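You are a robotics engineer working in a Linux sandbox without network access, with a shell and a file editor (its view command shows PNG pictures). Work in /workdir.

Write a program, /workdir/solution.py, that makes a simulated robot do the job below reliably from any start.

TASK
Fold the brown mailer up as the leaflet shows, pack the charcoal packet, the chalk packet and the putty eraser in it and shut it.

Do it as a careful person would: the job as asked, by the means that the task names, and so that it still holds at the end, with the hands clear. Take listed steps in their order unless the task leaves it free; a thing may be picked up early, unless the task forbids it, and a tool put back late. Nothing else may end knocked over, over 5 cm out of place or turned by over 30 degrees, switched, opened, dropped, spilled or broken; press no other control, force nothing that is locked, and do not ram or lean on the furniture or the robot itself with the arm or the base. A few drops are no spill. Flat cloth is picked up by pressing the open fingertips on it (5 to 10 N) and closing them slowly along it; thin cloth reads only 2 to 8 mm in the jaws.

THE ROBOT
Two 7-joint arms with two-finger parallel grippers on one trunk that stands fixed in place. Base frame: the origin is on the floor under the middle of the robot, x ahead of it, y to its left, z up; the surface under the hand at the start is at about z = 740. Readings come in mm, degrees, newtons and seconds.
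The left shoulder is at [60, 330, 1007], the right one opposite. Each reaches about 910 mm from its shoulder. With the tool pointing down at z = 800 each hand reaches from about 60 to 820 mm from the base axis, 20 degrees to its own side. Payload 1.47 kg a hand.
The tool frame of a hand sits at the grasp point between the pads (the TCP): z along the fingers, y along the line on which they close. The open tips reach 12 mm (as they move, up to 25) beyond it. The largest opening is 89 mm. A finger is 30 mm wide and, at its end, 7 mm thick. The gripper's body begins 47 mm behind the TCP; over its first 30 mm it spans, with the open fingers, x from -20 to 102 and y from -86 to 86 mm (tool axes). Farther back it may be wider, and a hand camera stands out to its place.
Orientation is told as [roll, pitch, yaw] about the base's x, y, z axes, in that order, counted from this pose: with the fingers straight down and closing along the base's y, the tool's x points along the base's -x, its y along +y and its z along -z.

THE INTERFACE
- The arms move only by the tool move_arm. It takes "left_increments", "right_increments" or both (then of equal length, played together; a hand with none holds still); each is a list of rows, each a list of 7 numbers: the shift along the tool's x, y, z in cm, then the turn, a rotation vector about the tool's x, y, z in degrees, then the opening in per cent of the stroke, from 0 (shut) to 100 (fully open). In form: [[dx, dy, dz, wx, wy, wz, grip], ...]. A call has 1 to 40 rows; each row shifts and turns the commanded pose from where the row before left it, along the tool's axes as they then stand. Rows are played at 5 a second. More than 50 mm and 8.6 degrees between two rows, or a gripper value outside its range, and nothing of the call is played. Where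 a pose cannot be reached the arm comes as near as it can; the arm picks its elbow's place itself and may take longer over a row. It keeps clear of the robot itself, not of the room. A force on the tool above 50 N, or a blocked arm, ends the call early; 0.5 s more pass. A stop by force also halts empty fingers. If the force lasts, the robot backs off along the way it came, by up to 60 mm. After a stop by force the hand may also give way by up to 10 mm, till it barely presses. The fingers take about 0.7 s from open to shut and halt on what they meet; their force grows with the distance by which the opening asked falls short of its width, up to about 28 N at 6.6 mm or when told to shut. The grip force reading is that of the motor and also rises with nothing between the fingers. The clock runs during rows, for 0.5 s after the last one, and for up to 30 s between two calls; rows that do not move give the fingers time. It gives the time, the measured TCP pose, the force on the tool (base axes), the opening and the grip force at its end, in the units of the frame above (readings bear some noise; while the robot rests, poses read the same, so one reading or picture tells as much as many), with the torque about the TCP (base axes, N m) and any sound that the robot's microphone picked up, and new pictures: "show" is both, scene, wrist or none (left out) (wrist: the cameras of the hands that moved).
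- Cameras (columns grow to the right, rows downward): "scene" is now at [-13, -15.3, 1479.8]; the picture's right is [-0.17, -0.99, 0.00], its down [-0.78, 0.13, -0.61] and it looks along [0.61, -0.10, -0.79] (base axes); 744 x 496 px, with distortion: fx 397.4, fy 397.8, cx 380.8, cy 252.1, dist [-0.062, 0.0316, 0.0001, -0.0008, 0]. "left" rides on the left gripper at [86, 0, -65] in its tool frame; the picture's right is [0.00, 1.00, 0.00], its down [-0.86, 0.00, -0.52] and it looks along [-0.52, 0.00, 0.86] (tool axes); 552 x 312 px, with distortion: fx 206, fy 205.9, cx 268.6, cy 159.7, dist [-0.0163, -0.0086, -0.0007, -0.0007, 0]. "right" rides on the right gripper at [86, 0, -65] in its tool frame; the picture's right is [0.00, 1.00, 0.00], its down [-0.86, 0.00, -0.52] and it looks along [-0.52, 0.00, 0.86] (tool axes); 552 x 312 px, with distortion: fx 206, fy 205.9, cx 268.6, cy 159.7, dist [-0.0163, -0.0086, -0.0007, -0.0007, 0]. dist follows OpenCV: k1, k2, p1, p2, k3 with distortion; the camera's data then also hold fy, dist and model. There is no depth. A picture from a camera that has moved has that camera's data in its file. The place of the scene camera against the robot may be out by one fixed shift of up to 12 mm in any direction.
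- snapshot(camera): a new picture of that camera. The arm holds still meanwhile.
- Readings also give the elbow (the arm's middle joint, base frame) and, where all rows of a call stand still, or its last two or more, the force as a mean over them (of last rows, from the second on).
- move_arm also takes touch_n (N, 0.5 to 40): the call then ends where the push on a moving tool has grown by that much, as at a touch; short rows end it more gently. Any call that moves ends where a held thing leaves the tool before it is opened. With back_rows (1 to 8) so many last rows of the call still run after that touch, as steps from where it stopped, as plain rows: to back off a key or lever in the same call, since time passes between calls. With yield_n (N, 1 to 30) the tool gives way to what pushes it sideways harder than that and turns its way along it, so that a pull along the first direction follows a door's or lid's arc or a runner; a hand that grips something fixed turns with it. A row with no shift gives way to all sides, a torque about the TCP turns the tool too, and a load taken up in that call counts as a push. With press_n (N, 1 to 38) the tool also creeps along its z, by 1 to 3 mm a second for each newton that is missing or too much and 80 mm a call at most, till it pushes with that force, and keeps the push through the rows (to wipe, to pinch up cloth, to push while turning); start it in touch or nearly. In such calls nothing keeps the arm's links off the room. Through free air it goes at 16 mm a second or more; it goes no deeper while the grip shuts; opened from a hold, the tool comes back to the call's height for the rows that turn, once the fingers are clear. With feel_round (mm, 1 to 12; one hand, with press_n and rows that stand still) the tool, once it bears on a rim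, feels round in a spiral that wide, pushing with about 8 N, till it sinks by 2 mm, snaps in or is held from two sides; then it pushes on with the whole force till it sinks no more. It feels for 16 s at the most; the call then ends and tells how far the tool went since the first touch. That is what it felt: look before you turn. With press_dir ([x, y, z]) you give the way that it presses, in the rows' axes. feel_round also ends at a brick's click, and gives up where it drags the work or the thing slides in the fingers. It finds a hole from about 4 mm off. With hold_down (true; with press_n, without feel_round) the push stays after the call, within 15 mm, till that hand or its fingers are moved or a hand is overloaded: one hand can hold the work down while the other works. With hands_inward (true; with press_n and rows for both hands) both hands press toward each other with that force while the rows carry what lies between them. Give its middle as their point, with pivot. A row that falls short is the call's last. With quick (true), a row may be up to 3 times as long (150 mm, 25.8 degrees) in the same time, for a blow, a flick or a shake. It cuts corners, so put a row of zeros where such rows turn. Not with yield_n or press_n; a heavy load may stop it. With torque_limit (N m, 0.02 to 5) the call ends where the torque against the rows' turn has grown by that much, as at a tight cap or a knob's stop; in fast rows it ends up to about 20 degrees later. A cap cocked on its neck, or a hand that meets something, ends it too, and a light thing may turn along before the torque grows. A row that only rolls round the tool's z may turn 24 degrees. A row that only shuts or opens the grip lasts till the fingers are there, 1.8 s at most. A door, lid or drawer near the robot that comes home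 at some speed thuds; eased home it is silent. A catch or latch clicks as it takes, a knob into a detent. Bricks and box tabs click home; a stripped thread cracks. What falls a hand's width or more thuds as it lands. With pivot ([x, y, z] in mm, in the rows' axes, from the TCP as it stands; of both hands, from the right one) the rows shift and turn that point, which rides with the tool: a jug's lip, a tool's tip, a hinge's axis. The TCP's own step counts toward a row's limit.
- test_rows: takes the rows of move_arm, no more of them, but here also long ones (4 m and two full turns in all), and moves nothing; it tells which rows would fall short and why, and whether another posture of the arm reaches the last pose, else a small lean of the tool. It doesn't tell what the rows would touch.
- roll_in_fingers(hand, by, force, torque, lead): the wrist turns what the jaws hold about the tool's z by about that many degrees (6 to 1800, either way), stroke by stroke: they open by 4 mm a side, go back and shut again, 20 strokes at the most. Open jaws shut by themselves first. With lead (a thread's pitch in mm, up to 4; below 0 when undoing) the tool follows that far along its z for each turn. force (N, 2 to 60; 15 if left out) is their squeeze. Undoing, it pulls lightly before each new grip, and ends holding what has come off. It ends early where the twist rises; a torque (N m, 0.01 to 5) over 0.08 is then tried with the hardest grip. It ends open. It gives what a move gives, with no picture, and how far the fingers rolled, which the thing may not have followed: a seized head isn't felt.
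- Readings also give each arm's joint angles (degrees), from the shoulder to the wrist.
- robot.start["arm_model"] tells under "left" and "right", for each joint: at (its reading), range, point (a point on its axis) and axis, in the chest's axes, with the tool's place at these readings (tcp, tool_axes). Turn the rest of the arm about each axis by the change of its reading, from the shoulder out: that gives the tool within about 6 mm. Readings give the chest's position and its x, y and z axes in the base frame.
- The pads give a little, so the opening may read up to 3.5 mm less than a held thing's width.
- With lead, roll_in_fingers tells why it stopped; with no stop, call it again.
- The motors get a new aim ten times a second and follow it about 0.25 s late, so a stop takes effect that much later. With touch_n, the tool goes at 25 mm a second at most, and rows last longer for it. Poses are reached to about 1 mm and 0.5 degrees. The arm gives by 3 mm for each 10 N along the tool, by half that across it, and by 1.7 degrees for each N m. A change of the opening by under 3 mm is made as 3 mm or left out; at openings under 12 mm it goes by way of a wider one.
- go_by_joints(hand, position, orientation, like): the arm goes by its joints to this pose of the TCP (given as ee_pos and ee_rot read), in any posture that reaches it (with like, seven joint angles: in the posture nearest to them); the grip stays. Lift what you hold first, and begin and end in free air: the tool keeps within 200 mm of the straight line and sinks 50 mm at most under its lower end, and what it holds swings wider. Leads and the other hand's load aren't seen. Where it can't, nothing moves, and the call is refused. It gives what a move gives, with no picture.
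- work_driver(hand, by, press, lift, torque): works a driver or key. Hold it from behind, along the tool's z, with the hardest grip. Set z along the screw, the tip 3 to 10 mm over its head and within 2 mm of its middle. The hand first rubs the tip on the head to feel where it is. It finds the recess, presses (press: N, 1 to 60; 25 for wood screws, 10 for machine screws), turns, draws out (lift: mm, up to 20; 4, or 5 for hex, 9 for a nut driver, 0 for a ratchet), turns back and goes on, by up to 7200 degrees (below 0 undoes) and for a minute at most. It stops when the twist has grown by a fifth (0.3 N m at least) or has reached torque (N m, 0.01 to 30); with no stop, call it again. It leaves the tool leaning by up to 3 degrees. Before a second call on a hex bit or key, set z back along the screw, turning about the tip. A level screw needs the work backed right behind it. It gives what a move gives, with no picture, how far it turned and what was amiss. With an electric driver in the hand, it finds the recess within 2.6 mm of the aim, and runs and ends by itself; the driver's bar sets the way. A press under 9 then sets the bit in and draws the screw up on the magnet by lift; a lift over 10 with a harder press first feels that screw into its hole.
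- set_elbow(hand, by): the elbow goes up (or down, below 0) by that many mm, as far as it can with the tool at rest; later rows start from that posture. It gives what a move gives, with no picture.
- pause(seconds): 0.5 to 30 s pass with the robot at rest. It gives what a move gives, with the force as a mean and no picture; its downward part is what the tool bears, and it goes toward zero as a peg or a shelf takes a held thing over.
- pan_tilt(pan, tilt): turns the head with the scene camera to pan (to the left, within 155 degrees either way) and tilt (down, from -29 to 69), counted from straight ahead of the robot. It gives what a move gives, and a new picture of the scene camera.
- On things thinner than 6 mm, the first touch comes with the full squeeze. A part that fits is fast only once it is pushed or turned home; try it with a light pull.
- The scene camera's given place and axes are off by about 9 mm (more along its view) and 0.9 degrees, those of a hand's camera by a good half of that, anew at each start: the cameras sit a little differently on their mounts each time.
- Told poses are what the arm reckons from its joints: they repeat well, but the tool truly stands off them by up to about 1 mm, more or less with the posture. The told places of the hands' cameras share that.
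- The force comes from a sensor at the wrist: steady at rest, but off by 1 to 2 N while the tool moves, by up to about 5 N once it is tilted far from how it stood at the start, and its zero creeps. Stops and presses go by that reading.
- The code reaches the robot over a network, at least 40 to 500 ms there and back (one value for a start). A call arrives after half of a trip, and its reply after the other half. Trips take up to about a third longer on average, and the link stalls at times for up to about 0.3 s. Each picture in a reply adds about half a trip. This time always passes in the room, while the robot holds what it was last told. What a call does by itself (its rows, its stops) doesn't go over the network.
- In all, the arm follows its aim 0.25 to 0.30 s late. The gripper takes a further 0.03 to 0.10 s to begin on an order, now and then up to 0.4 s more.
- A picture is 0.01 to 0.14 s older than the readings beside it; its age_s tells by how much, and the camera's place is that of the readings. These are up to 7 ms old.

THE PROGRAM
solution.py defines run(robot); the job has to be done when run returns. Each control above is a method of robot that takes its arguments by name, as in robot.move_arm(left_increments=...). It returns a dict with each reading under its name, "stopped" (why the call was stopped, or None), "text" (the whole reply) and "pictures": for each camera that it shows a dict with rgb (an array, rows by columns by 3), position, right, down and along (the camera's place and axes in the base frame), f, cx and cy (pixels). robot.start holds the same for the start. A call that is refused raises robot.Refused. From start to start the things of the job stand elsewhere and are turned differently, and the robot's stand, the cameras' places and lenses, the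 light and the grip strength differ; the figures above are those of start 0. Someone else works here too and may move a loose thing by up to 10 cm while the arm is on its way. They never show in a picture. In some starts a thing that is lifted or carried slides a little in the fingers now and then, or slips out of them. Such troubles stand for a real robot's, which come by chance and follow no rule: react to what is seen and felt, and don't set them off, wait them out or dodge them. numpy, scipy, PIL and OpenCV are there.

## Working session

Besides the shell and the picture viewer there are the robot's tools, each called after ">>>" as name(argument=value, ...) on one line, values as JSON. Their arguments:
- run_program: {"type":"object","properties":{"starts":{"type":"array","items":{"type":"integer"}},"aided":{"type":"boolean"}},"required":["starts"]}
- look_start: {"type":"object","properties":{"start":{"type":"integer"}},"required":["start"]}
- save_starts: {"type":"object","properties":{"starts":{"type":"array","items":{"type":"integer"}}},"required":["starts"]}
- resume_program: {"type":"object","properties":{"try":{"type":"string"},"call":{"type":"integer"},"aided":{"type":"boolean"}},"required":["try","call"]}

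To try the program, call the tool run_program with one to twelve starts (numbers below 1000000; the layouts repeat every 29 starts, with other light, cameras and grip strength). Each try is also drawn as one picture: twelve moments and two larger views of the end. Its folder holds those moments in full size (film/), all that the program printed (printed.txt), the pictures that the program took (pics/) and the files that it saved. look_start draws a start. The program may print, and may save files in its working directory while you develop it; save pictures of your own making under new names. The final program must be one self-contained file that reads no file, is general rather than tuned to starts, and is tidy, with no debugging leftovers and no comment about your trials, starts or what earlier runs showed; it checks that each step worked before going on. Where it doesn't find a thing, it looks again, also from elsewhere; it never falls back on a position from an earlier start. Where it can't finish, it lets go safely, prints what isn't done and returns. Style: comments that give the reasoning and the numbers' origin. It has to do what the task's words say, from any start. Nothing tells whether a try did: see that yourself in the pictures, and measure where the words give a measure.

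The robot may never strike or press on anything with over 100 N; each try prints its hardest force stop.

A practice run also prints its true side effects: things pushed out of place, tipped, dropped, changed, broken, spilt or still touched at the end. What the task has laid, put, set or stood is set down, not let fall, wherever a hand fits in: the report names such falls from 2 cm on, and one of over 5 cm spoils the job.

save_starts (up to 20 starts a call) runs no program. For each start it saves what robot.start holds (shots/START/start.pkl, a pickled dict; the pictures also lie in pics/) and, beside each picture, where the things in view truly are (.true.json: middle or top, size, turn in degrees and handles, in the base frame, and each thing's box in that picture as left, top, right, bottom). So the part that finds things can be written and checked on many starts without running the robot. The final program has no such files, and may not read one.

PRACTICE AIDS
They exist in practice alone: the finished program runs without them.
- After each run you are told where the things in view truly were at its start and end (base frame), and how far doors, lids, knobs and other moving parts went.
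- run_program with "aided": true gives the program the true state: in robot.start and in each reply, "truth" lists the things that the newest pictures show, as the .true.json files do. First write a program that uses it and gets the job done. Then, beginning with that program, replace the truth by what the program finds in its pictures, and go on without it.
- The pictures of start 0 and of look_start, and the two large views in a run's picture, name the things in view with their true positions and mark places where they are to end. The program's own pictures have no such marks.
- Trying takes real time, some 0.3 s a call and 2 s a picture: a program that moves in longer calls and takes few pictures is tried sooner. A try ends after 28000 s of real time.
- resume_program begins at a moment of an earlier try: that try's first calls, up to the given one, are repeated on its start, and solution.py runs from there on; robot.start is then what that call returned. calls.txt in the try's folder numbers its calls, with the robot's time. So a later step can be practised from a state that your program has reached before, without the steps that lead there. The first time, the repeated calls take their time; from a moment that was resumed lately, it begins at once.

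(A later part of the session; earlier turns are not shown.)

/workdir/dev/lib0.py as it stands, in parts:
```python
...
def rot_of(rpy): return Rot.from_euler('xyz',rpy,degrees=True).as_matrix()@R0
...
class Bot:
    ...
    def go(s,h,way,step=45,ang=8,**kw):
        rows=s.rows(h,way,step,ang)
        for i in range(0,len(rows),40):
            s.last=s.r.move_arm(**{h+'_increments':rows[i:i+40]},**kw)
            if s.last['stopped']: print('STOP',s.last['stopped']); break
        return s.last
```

View /tmp/a.png

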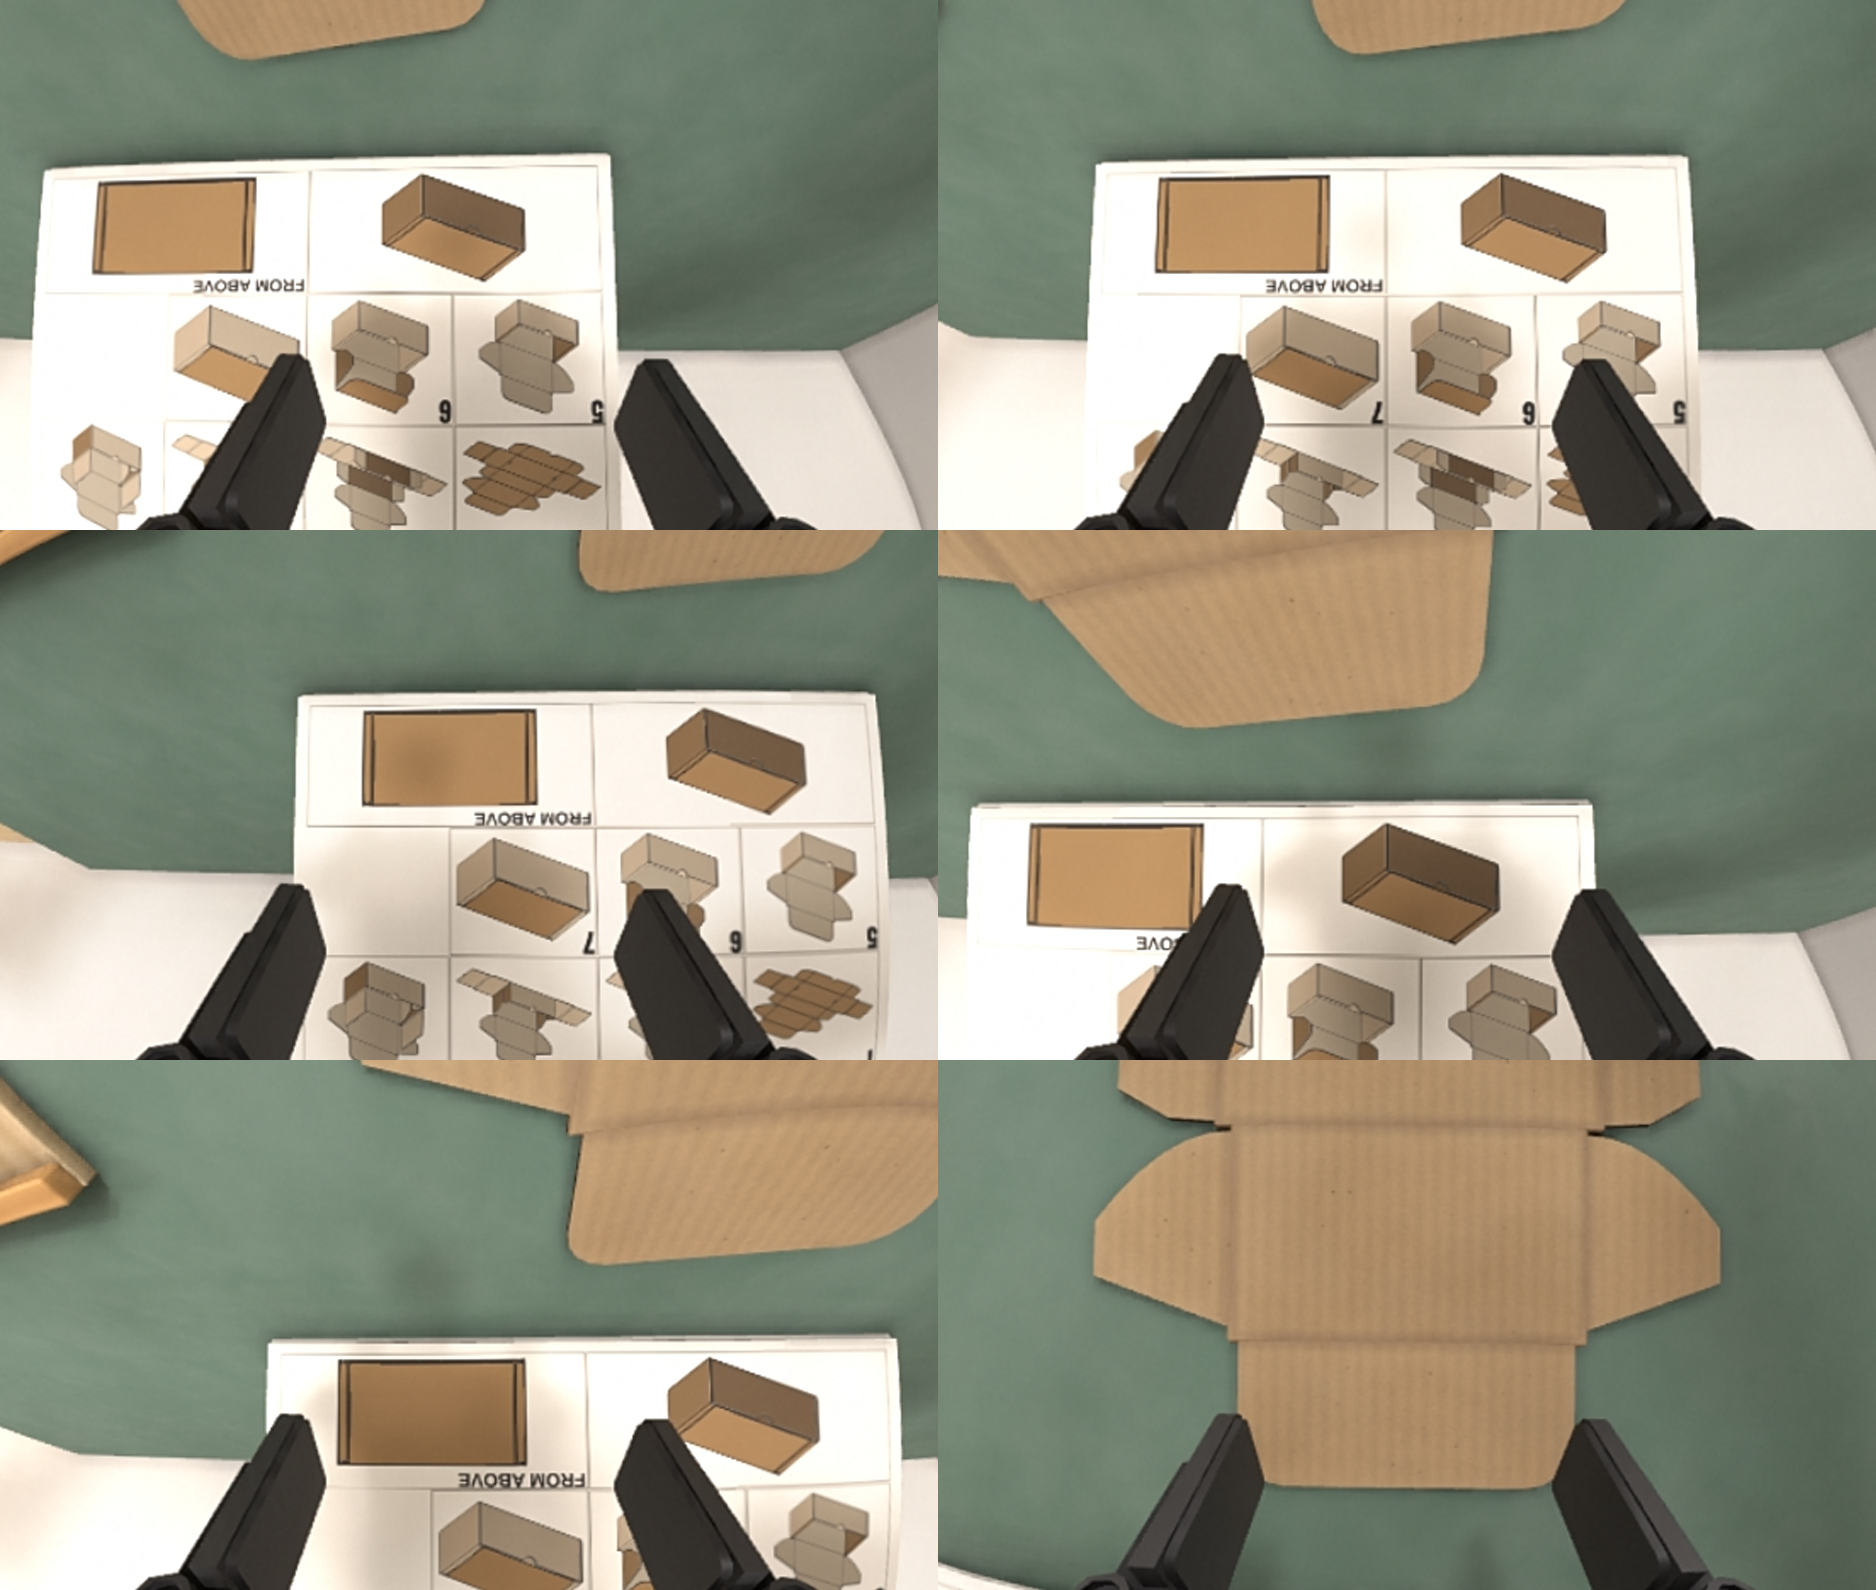

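View /tmp/b.png

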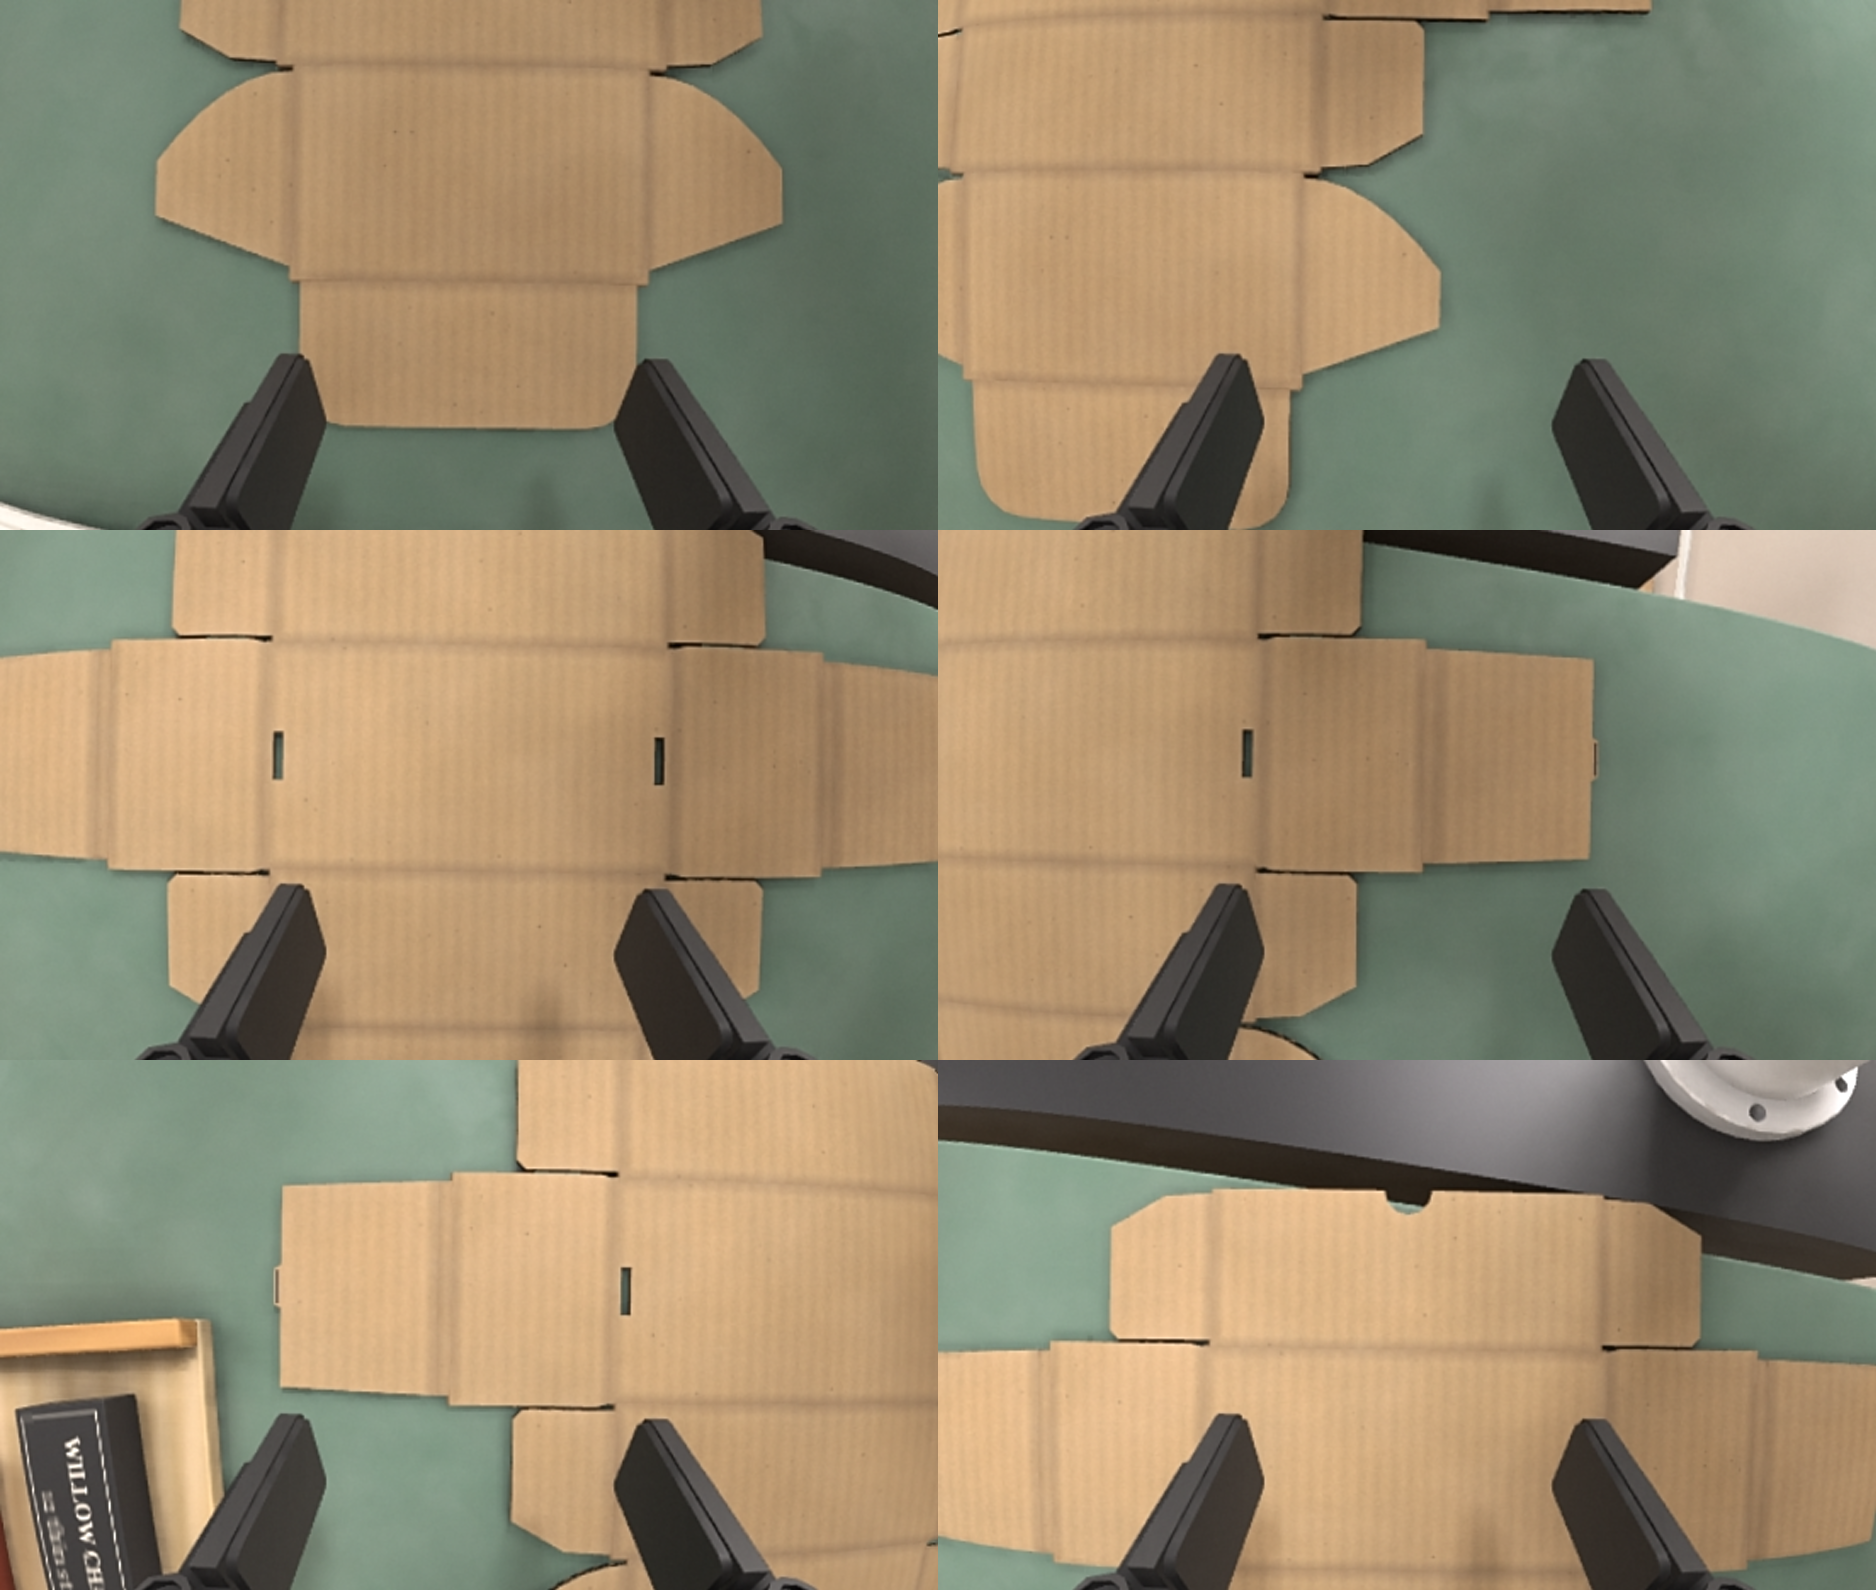

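```bash
cd /workdir; cat dev/lib0.py > solution.py; cat >> solution.py <<'E'
def run(robot):
    b=Bot(robot)
    b.go('left',[([520,250,1000],rot_of([0,-25,0]))])
    for y,z,x in [(330,1030,700),(240,1030,700),(150,1030,700),(60,1030,700),(330,960,665),(240,960,665),(150,960,665)]:
        r=b.go('left',[([x,y,z],rot_of([0,-15,0]))],show='wrist')
E
cat > dev/geo.py <<'E'
import numpy as np,cv2,json
def loadpic(base):
    c=json.load(open(base+'.json')); c['rgb']=cv2.imread(base+'.png')[:,:,::-1].copy(); return c
def project(c,P):
    P=np.asarray(P,float)-c['position']; z=P@np.array(c['along']); x=P@np.array(c['right'])/z; y=P@np.array(c['down'])/z
    k1,k2,p1,p2,k3=c['dist']; r2=x*x+y*y; d=1+k1*r2+k2*r2**2+k3*r2**3
    xd=x*d+2*p1*x*y+p2*(r2+2*x*x); yd=y*d+p1*(r2+2*y*y)+2*p2*x*y
    return np.stack([c['f']*xd+c['cx'],c['fy']*yd+c['cy']],-1)
def ortho(c,origin,yaw,u0,u1,v0,v1,s):
    a=np.radians(yaw);U,V=np.meshgrid(np.arange(u0,u1,1/s),np.arange(v1,v0,-1/s))
    P=np.array(origin)+np.stack([U*np.cos(a)-V*np.sin(a),U*np.sin(a)+V*np.cos(a),0*U],-1)
    q=project(c,P).astype(np.float32)
    return cv2.remap(c['rgb'],q[...,0],q[...,1],cv2.INTER_CUBIC)
E
python3 - <<'E'
import sys; sys.path.insert(0,'/workdir/dev')
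from geo import *
def grid(im,u0,u1,v0,v1,s):
    im=im[:,:,::-1].copy()
    o=im.copy()
    for u in range(int(np.ceil(u0/10))*10,u1,10):
        cv2.line(o,(int((u-u0)*s),0),(int((u-u0)*s),9999),(255,0,0) if u%50 else (0,0,255),1)
    for v in range(int(np.ceil(v0/10))*10,v1,10):
        cv2.line(o,(0,int((v1-v)*s)),(9999,int((v1-v)*s)),(255,0,0) if v%50 else (0,0,255),1)
    im=cv2.addWeighted(im,.75,o,.25,0)
    for u in range(int(np.ceil(u0/50))*50,u1,50): cv2.putText(im,str(u),(int((u-u0)*s),12),0,.45,(0,255,255),1)
    for v in range(int(np.ceil(v0/50))*50,v1,50): cv2.putText(im,str(v),(0,int((v1-v)*s)),0,.45,(0,255,255),1)
    return im
D='/workdir/runs/003_start7/pics/'
o=[299,194,743];y=-82
A=grid(ortho(loadpic(D+'007_left'),o,y,-160,160,100,300,3),-160,160,100,300,3)
B=grid(ortho(loadpic(D+'008_left'),o,y,-270,50,40,240,3),-270,50,40,240,3)
C=grid(ortho(loadpic(D+'010_left'),o,y,-270,50,-100,100,3),-270,50,-100,100,3)
E=grid(ortho(loadpic(D+'012_left'),o,y,-160,160,-170,30,3),-160,160,-170,30,3)
cv2.imwrite('/tmp/b.png',np.vstack([np.hstack([A,B]),np.hstack([C,E])]))
print(loadpic(D+'007_left')['dist'])
E
```

```text
[-0.0163, -0.0086, -0.0007, -0.0007, 0]
```

>>> run_program(starts=[7])

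```text
start 7: the program ran to its end; ended at 15 s after 8 calls; force stops 0; side effects: none; picture: runs/004_start7/film.png
truly, at the start (base frame, mm): brown mailer middle [299.0, 194.0, 741.0], turned -82.0 degrees; charcoal packet middle [462.0, -105.0, 757.0], turned 15.0 degrees; brown mailer inside top [303.0, 195.0, 743.0], turned -82.0 degrees; chalk packet middle [480.0, -189.0, 757.0], turned 12.0 degrees; putty eraser middle [497.0, -269.0, 757.0], turned 9.0 degrees; brown mailer lid middle [472.0, 219.0, 741.0], turned to -0.0 degrees (shut 90.0, open 0.0); brown mailer left lid wing middle [455.0, 326.0, 741.0], turned to 0.0 degrees (shut 90.0, open 0.0); goods board middle [479.0, -185.0, 750.0], turned 12.0 degrees; brown mailer tuck flap middle [554.0, 231.0, 741.0], turned to -0.0 degrees (shut 90.0, open 0.0); brown mailer back wall middle [386.0, 207.0, 741.0], turned to -0.0 degrees (shut 90.0, open 0.0); brown mailer left back ear middle [369.0, 318.0, 741.0], turned to 0.0 degrees (shut 90.0, open 0.0); brown mailer right lid wing middle [486.0, 111.0, 741.0], turned to 0.0 degrees (shut 90.0, open 0.0); brown mailer right back ear middle [401.0, 95.0, 741.0], turned to 0.0 degrees (shut 90.0, open 0.0); brown mailer left outer wall middle [281.0, 323.0, 741.0], turned to -0.0 degrees (shut 90.0, open 0.0); brown mailer left wall top middle [275.0, 362.0, 741.0], turned to 0.0 degrees (shut 90.0, open 0.0); mailer leaflet middle [759.0, 194.0, 873.0], turned -88.0 degrees
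truly, at the end (base frame, mm): brown mailer middle [299.0, 194.0, 741.0], turned -82.0 degrees; charcoal packet middle [462.0, -105.0, 757.0], turned 15.0 degrees; brown mailer inside top [303.0, 195.0, 743.0], turned -82.0 degrees; chalk packet middle [480.0, -189.0, 757.0], turned 12.0 degrees; putty eraser middle [497.0, -269.0, 757.0], turned 9.0 degrees; mailer leaflet middle [759.0, 194.0, 873.0], turned -88.0 degrees; brown mailer tuck flap middle [554.0, 231.0, 741.0], turned to -0.0 degrees (shut 90.0, open 0.0); goods board middle [479.0, -185.0, 750.0], turned 12.0 degrees; brown mailer right lid wing middle [486.0, 111.0, 741.0], turned to 0.0 degrees (shut 90.0, open 0.0); brown mailer lid middle [472.0, 219.0, 741.0], turned to -0.0 degrees (shut 90.0, open 0.0); brown mailer right back ear middle [401.0, 95.0, 741.0], turned to 0.0 degrees (shut 90.0, open 0.0); brown mailer left lid wing middle [455.0, 326.0, 741.0], turned to 0.0 degrees (shut 90.0, open 0.0); brown mailer back wall middle [386.0, 207.0, 741.0], turned to -0.0 degrees (shut 90.0, open 0.0); blue t-shirt middle [665.0, -629.0, 735.0], its own corners (two of the hem, then the upper outer ends) [[670.0, -548.0, 702.0], [688.0, -624.0, 701.0], [567.0, -645.0, 701.0], [738.0, -568.0, 703.0]], the middle of its top edge [612.0, -721.0, 702.0], 17% lying open; brown mailer left back ear middle [369.0, 318.0, 741.0], turned to 0.0 degrees (shut 90.0, open 0.0); brown mailer right outer wall middle [317.0, 65.0, 741.0], turned to -0.0 degrees (shut 90.0, open 0.0)
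truly, parts that move: brown mailer lid turns from 90 (shut) to 0 (open) degrees: -0 at the start, -0 to -0 on the way, -0 at the end; brown mailer left lid wing turns from 90 (shut) to 0 (open) degrees: 0 at the start, 0 to 0 on the way, 0 at the end; brown mailer tuck flap turns from 90 (shut) to 0 (open) degrees: -0 at the start, -0 to -0 on the way, -0 at the end; brown mailer back wall turns from 90 (shut) to 0 (open) degrees: -0 at the start, -0 to -0 on the way, -0 at the end; brown mailer left back ear turns from 90 (shut) to 0 (open) degrees: 0 at the start, 0 to 0 on the way, 0 at the end; brown mailer right lid wing turns from 90 (shut) to 0 (open) degrees: 0 at the start, 0 to 0 on the way, 0 at the end; brown mailer right back ear turns from 90 (shut) to 0 (open) degrees: 0 at the start, 0 to 0 on the way, 0 at the end; brown mailer left outer wall turns from 90 (shut) to 0 (open) degrees: -0 at the start, -0 to -0 on the way, -0 at the end
```

View /tmp/b.png

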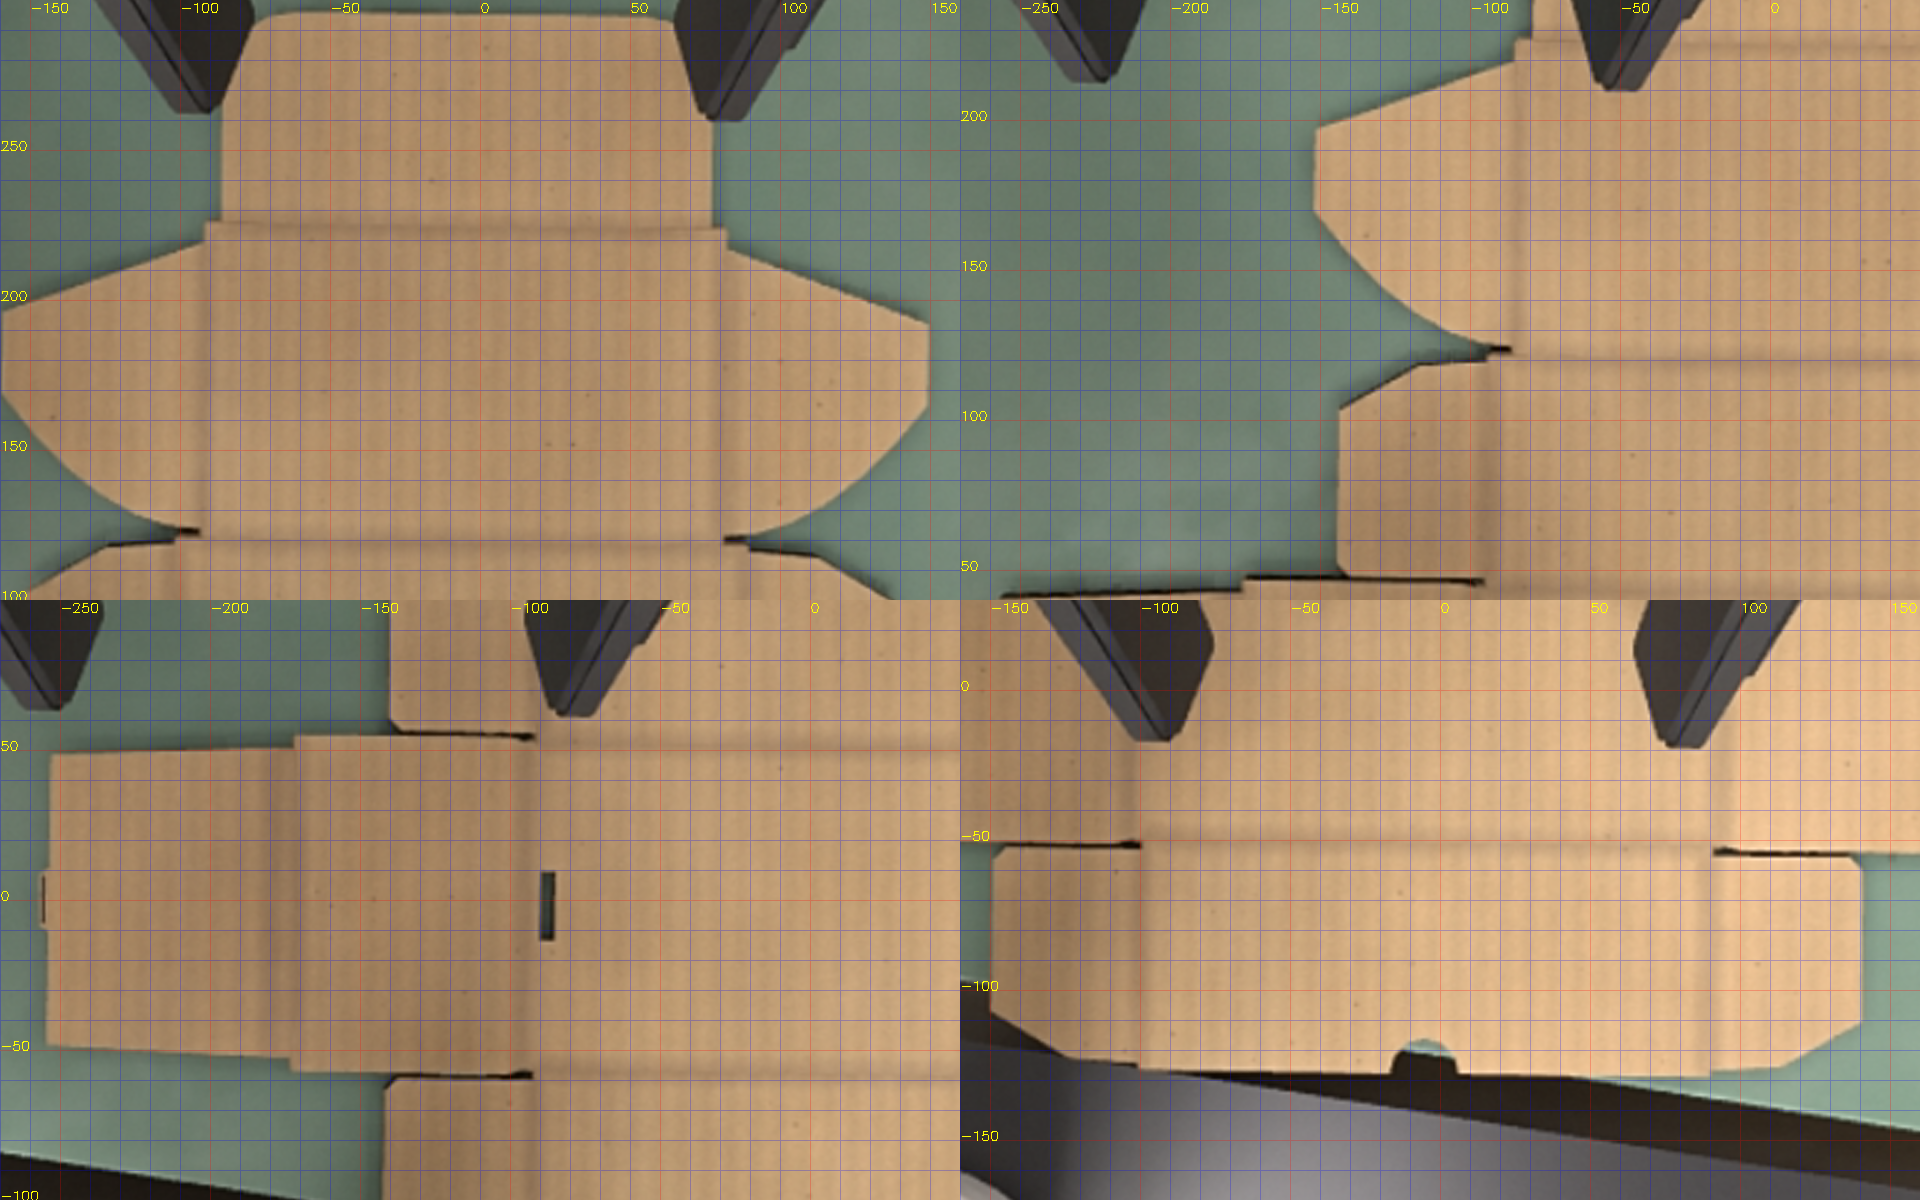

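```bash
cd /workdir; python3 -c "
import cv2,numpy as np,glob
f=sorted(glob.glob('runs/004_start7/pics/*left.png'))
print(f)
ims=[cv2.resize(cv2.imread(x)[::-1,::-1],None,fx=1.7,fy=1.7,interpolation=cv2.INTER_CUBIC) for x in f]
ims=ims[-7:]
cv2.imwrite('/tmp/a.png',np.vstack([np.hstack([ims[0],ims[2]]),np.hstack([ims[4],ims[6]])]))
"
```

```text
['runs/004_start7/pics/000_left.png', 'runs/004_start7/pics/002_left.png', 'runs/004_start7/pics/003_left.png', 'runs/004_start7/pics/004_left.png', 'runs/004_start7/pics/006_left.png', 'runs/004_start7/pics/007_left.png', 'runs/004_start7/pics/008_left.png', 'runs/004_start7/pics/010_left.png']
```

View /tmp/a.png

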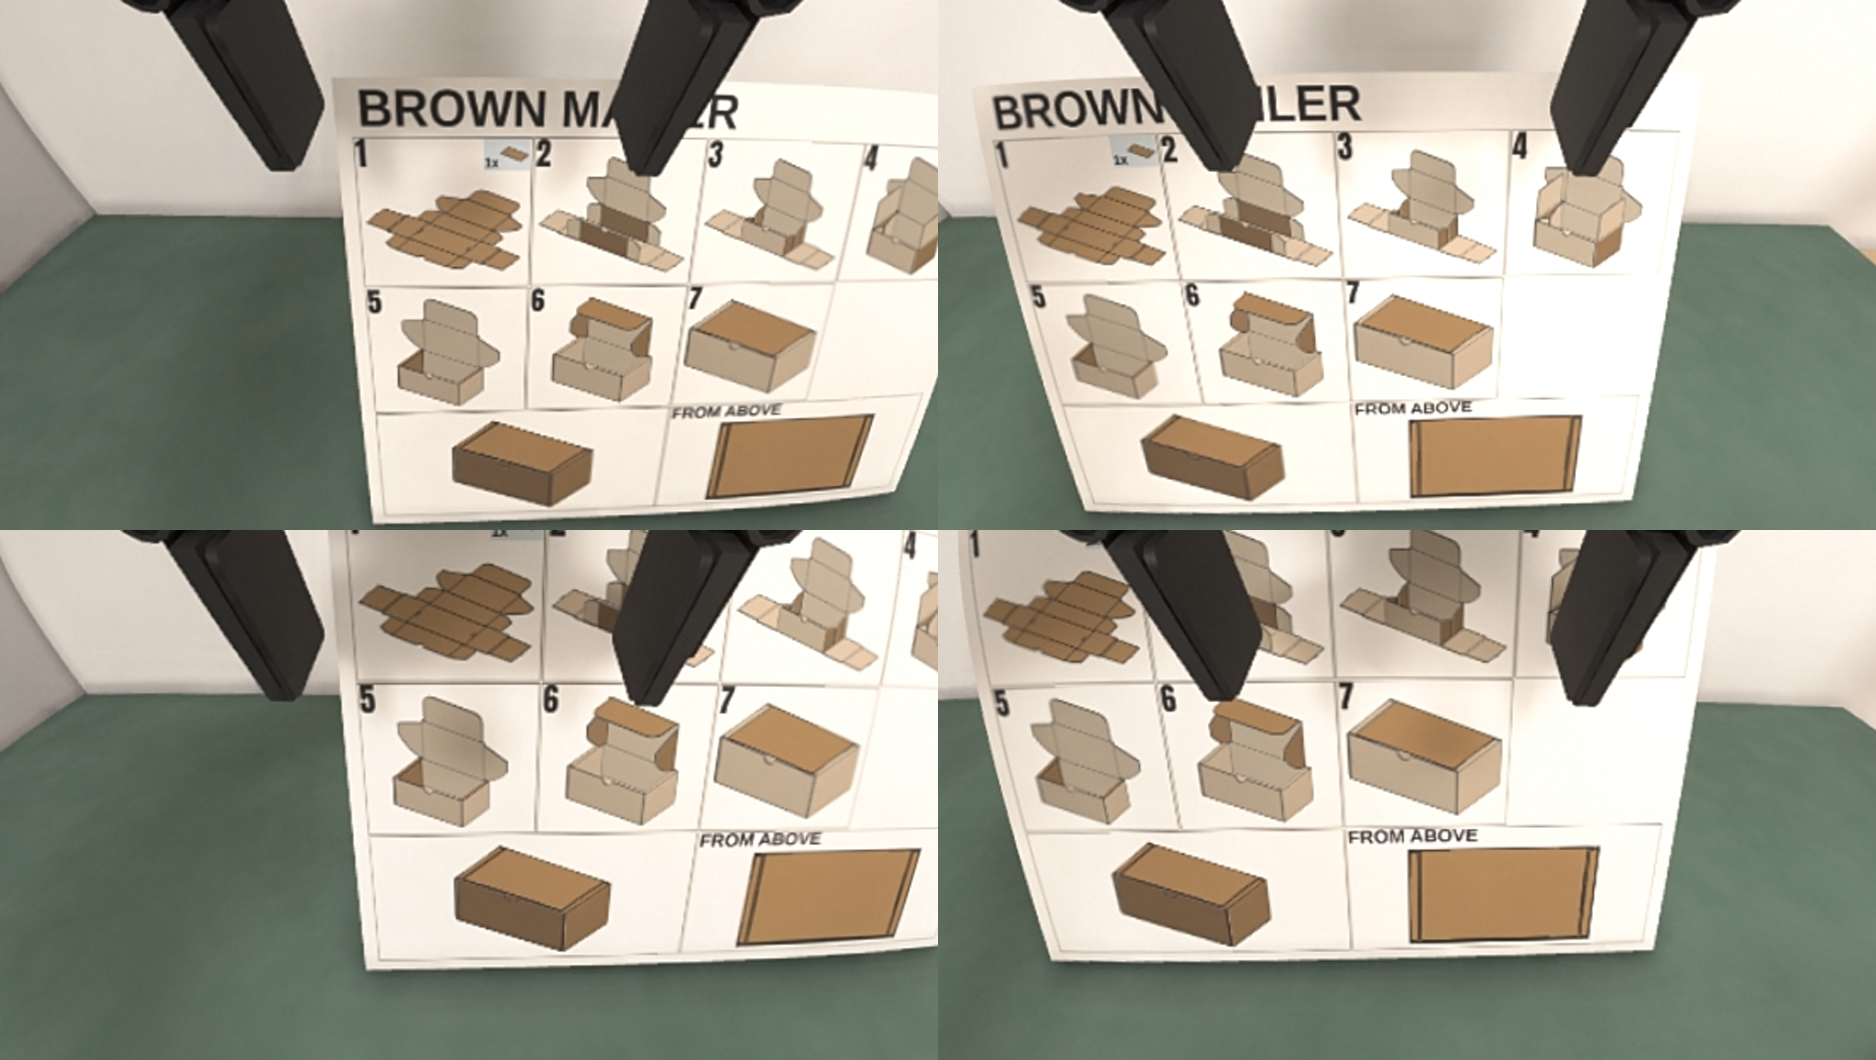

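```bash
cd /workdir
cat > dev/lib0.py <<'E'
import numpy as np, cv2, json, pickle
from scipy.spatial.transform import Rotation as Rot
np.set_printoptions(precision=1,suppress=True,linewidth=200)
R0=np.diag([-1.,1.,-1.])
def rot_of(rpy): return Rot.from_euler('xyz',rpy,degrees=True).as_matrix()@R0
def rpy_of(R): return Rot.from_matrix(R@R0).as_euler('xyz',degrees=True)
def Rax(ax,deg):
    ax=np.asarray(ax,float); return Rot.from_rotvec(ax/np.linalg.norm(ax)*np.radians(deg)).as_matrix()
def Rx(d): return Rax([1,0,0],d)
def Ry(d): return Rax([0,1,0],d)
def Rz(d): return Rax([0,0,1],d)
def tipz(w): return -29.9+np.sqrt(55**2-(w/2-9)**2)
def down(camdir):
    """tool pointing down, camera side (tool x) toward this azimuth (deg, in the mailer frame)"""
    return Rz(camdir+180)@R0
PIV={'back wall':(0,51.5),'front wall':(0,-51.5),'left outer wall':(-93.2,0),'right outer wall':(93.2,0),'lid':(0,124.5),'tuck flap':(0,224),
 'left back ear':(-89.9,88.8),'right back ear':(89.9,88.8),'left front ear':(-89.9,-88.7),'right front ear':(89.9,-88.7),'left wall top':(-166.3,0),'right wall top':(166.3,0),
 'left inner wall':(-173,0),'right inner wall':(173,0),'left lid wing':(-82,172.8),'right lid wing':(82,172.8)}
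SHORT={'back wall':'B','front wall':'F','left outer wall':'LO','right outer wall':'RO','lid':'Lid','tuck flap':'Tuck','left back ear':'LBe','right back ear':'RBe','left front ear':'LFe','right front ear':'RFe','left wall top':'LT','right wall top':'RT','left inner wall':'LI','right inner wall':'RI','left lid wing':'LW','right lid wing':'RW'}
class Bot:
    def __init__(s,robot):
        s.r=robot; s.last=robot.start; s.n=0
        s.w={h:robot.start[h+'_grip_width'] for h in('left','right')}
        s.cmd={h:s.meas(h) for h in s.w}
        s.M=np.eye(3); s.c=np.zeros(3)
    def T(s): return {t['name'].replace('brown mailer ',''):t for t in s.last['truth']}
    def true_frame(s,flat=True):
        T=s.T(); m=T['brown mailer']; A=[(0,0)];B=[m['centre'][:2]]
        for k,p in PIV.items():
            if k in T and (flat or k in('back wall','front wall','left outer wall','right outer wall')): A.append(p);B.append(T[k]['pivot'][:2])
        A=np.array(A,float);B=np.array(B,float);a=A-A.mean(0);b=B-B.mean(0)
        yaw=np.degrees(np.arctan2((a[:,0]*b[:,1]-a[:,1]*b[:,0]).sum(),(a*b).sum())) if len(A)>2 else m['yaw']
        s.M=Rz(yaw); s.c=np.r_[B.mean(0)-s.M[:2,:2]@A.mean(0),740.]
        print('frame',s.c,round(yaw,1))
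    def meas(s,h): return np.array(s.last[h+'_ee_pos']),rot_of(s.last[h+'_ee_rot'])
    def P(s,tip,R,w=0,off=(0,0,0)):
        """pose with the point off (tool axes, from the middle of the finger tips) at tip; all in the mailer frame"""
        Q=s.M@R
        return (s.c+s.M@np.asarray(tip,float)-Q@(np.array(off)+[0,0,tipz(w)]),Q,w)
    def tip(s,h,off=(0,0,0)):
        p,R=s.meas(h); return s.M.T@(p+R@(np.array(off)+[0,0,tipz(s.last[h+'_grip_width'])])-s.c)
    def F(s,h): return s.M.T@np.array(s.last[h+'_contact_force'])
    def counts(s,h,way,step,ang):
        p,R=s.cmd[h]; out=[]
        for q,Q,w in way:
            out.append(int(max(1,np.ceil(np.linalg.norm(q-p)/step-1e-6),np.ceil(np.degrees(Rot.from_matrix(R.T@Q).magnitude())/ang-1e-6)))); p,R=q,Q
        return out
    def rows(s,h,way,ns):
        p,R=s.cmd[h]; out=[]; w0=s.w[h]
        for (q,Q,w),n in zip(way,ns):
            rv=Rot.from_matrix(R.T@Q).as_rotvec(degrees=True); d=(q-p)/n
            for i in range(n):
                out.append([float(x) for x in [*(R.T@d/10),*(rv/n),np.clip((w0+(w-w0)*(i+1)/n)/.889,0,100)]]); R=R@Rot.from_rotvec(rv/n,degrees=True).as_matrix()
            p=q;w0=w
        return out
    def go(s,left=None,right=None,step=45,ang=8,**kw):
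        ways={h:([w] if isinstance(w,tuple) else w) for h,w in(('left',left),('right',right)) if w is not None}
        ns=np.max([s.counts(h,w,step,ang) for h,w in ways.items()],0)
        rows={h:s.rows(h,w,ns) for h,w in ways.items()}
        for i in range(0,ns.sum(),40):
            s.last=s.r.move_arm(**{h+'_increments':r[i:i+40] for h,r in rows.items()},**kw); s.n+=1
            if s.last['stopped']: print('STOP',s.last['stopped']); break
        for h,w in ways.items():
            s.w[h]=w[-1][2]; p,R=s.meas(h)
            e=np.linalg.norm(p-w[-1][0]); ea=np.degrees(Rot.from_matrix(R.T@w[-1][1]).magnitude())
            if s.last['stopped'] or 'press_n' in kw: s.cmd[h]=(p,R)
            else:
                s.cmd[h]=w[-1][:2]
                if e>3 or ea>1.5: print('OFF',h,round(e,1),round(ea,1)); 
        s.extra()
        return s.last
    def extra(s):
        for l in s.last['text'].split('\n'):
            if not l.startswith(('time:','left_','right_','chest','head pan','left joints allow','right joints allow')): print('   >',l[:300])
    def log(s,tag,*hands):
        T=s.T() if 'truth' in s.last else {}
        print(f'[{s.n}]',tag,*[f'{h[0]}:{s.tip(h)} F{s.F(h)}' for h in hands],' '.join(f"{SHORT[k]}={T[k]['now']:.0f}" for k in SHORT if k in T and abs(T[k]['now'])>=.5), s.M.T@(np.array(T['brown mailer']['centre'])-s.c) if 'brown mailer' in T else '')
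E
cat dev/lib0.py > solution.py; cat >> solution.py <<'E'
def run(robot):
    b=Bot(robot); b.true_frame()
    RL=Ry(-25)@down(180); RR=Ry(0)@down(-90)
    b.go(left=b.P([-60,0,150],RL),right=b.P([150,-140,200],RR))
    b.go(left=b.P([-60,0,20],RL))
    b.go(left=b.P([-60,0,0],RL),touch_n=4,step=3); b.log('touch','left')
    b.go(left=(*b.cmd['left'],0)); b.log('zero row','left')
    t=b.tip('left')
    b.go(left=b.P(t-[0,0,2],RL)); b.log('down2','left')
    b.go(left=(*b.cmd['left'],0)); b.log('zero row','left')
    b.go(left=(*b.cmd['left'],0)); b.log('zero row','left')
    b.go(right=[b.P([60,-145,120],RR),b.P([60,-145,10],RR)],show='both'); b.log('above','left','right')
    b.go(right=b.P([60,-145,-5],RR),touch_n=2,step=2); b.log('touch','left','right')
    z=b.tip('right')[2]+0.7
    b.go(right=b.P([60,-145,z],RR)); b.log('up','left','right')
    b.go(right=b.P([60,-130,z],RR),touch_n=3,step=1.5,show='wrist'); b.log('edge','left','right')
    t=b.tip('right'); r=-51.5-(t[1]+15)-0.5
    for a in [4,8,15,25,40]:
        b.go(right=b.P([60,-51.5-r*np.cos(np.radians(a))-15,z+r*np.sin(np.radians(a))],RR),step=3,show='wrist'); b.log(a,'left','right')
E
```

```text
(no output)
```

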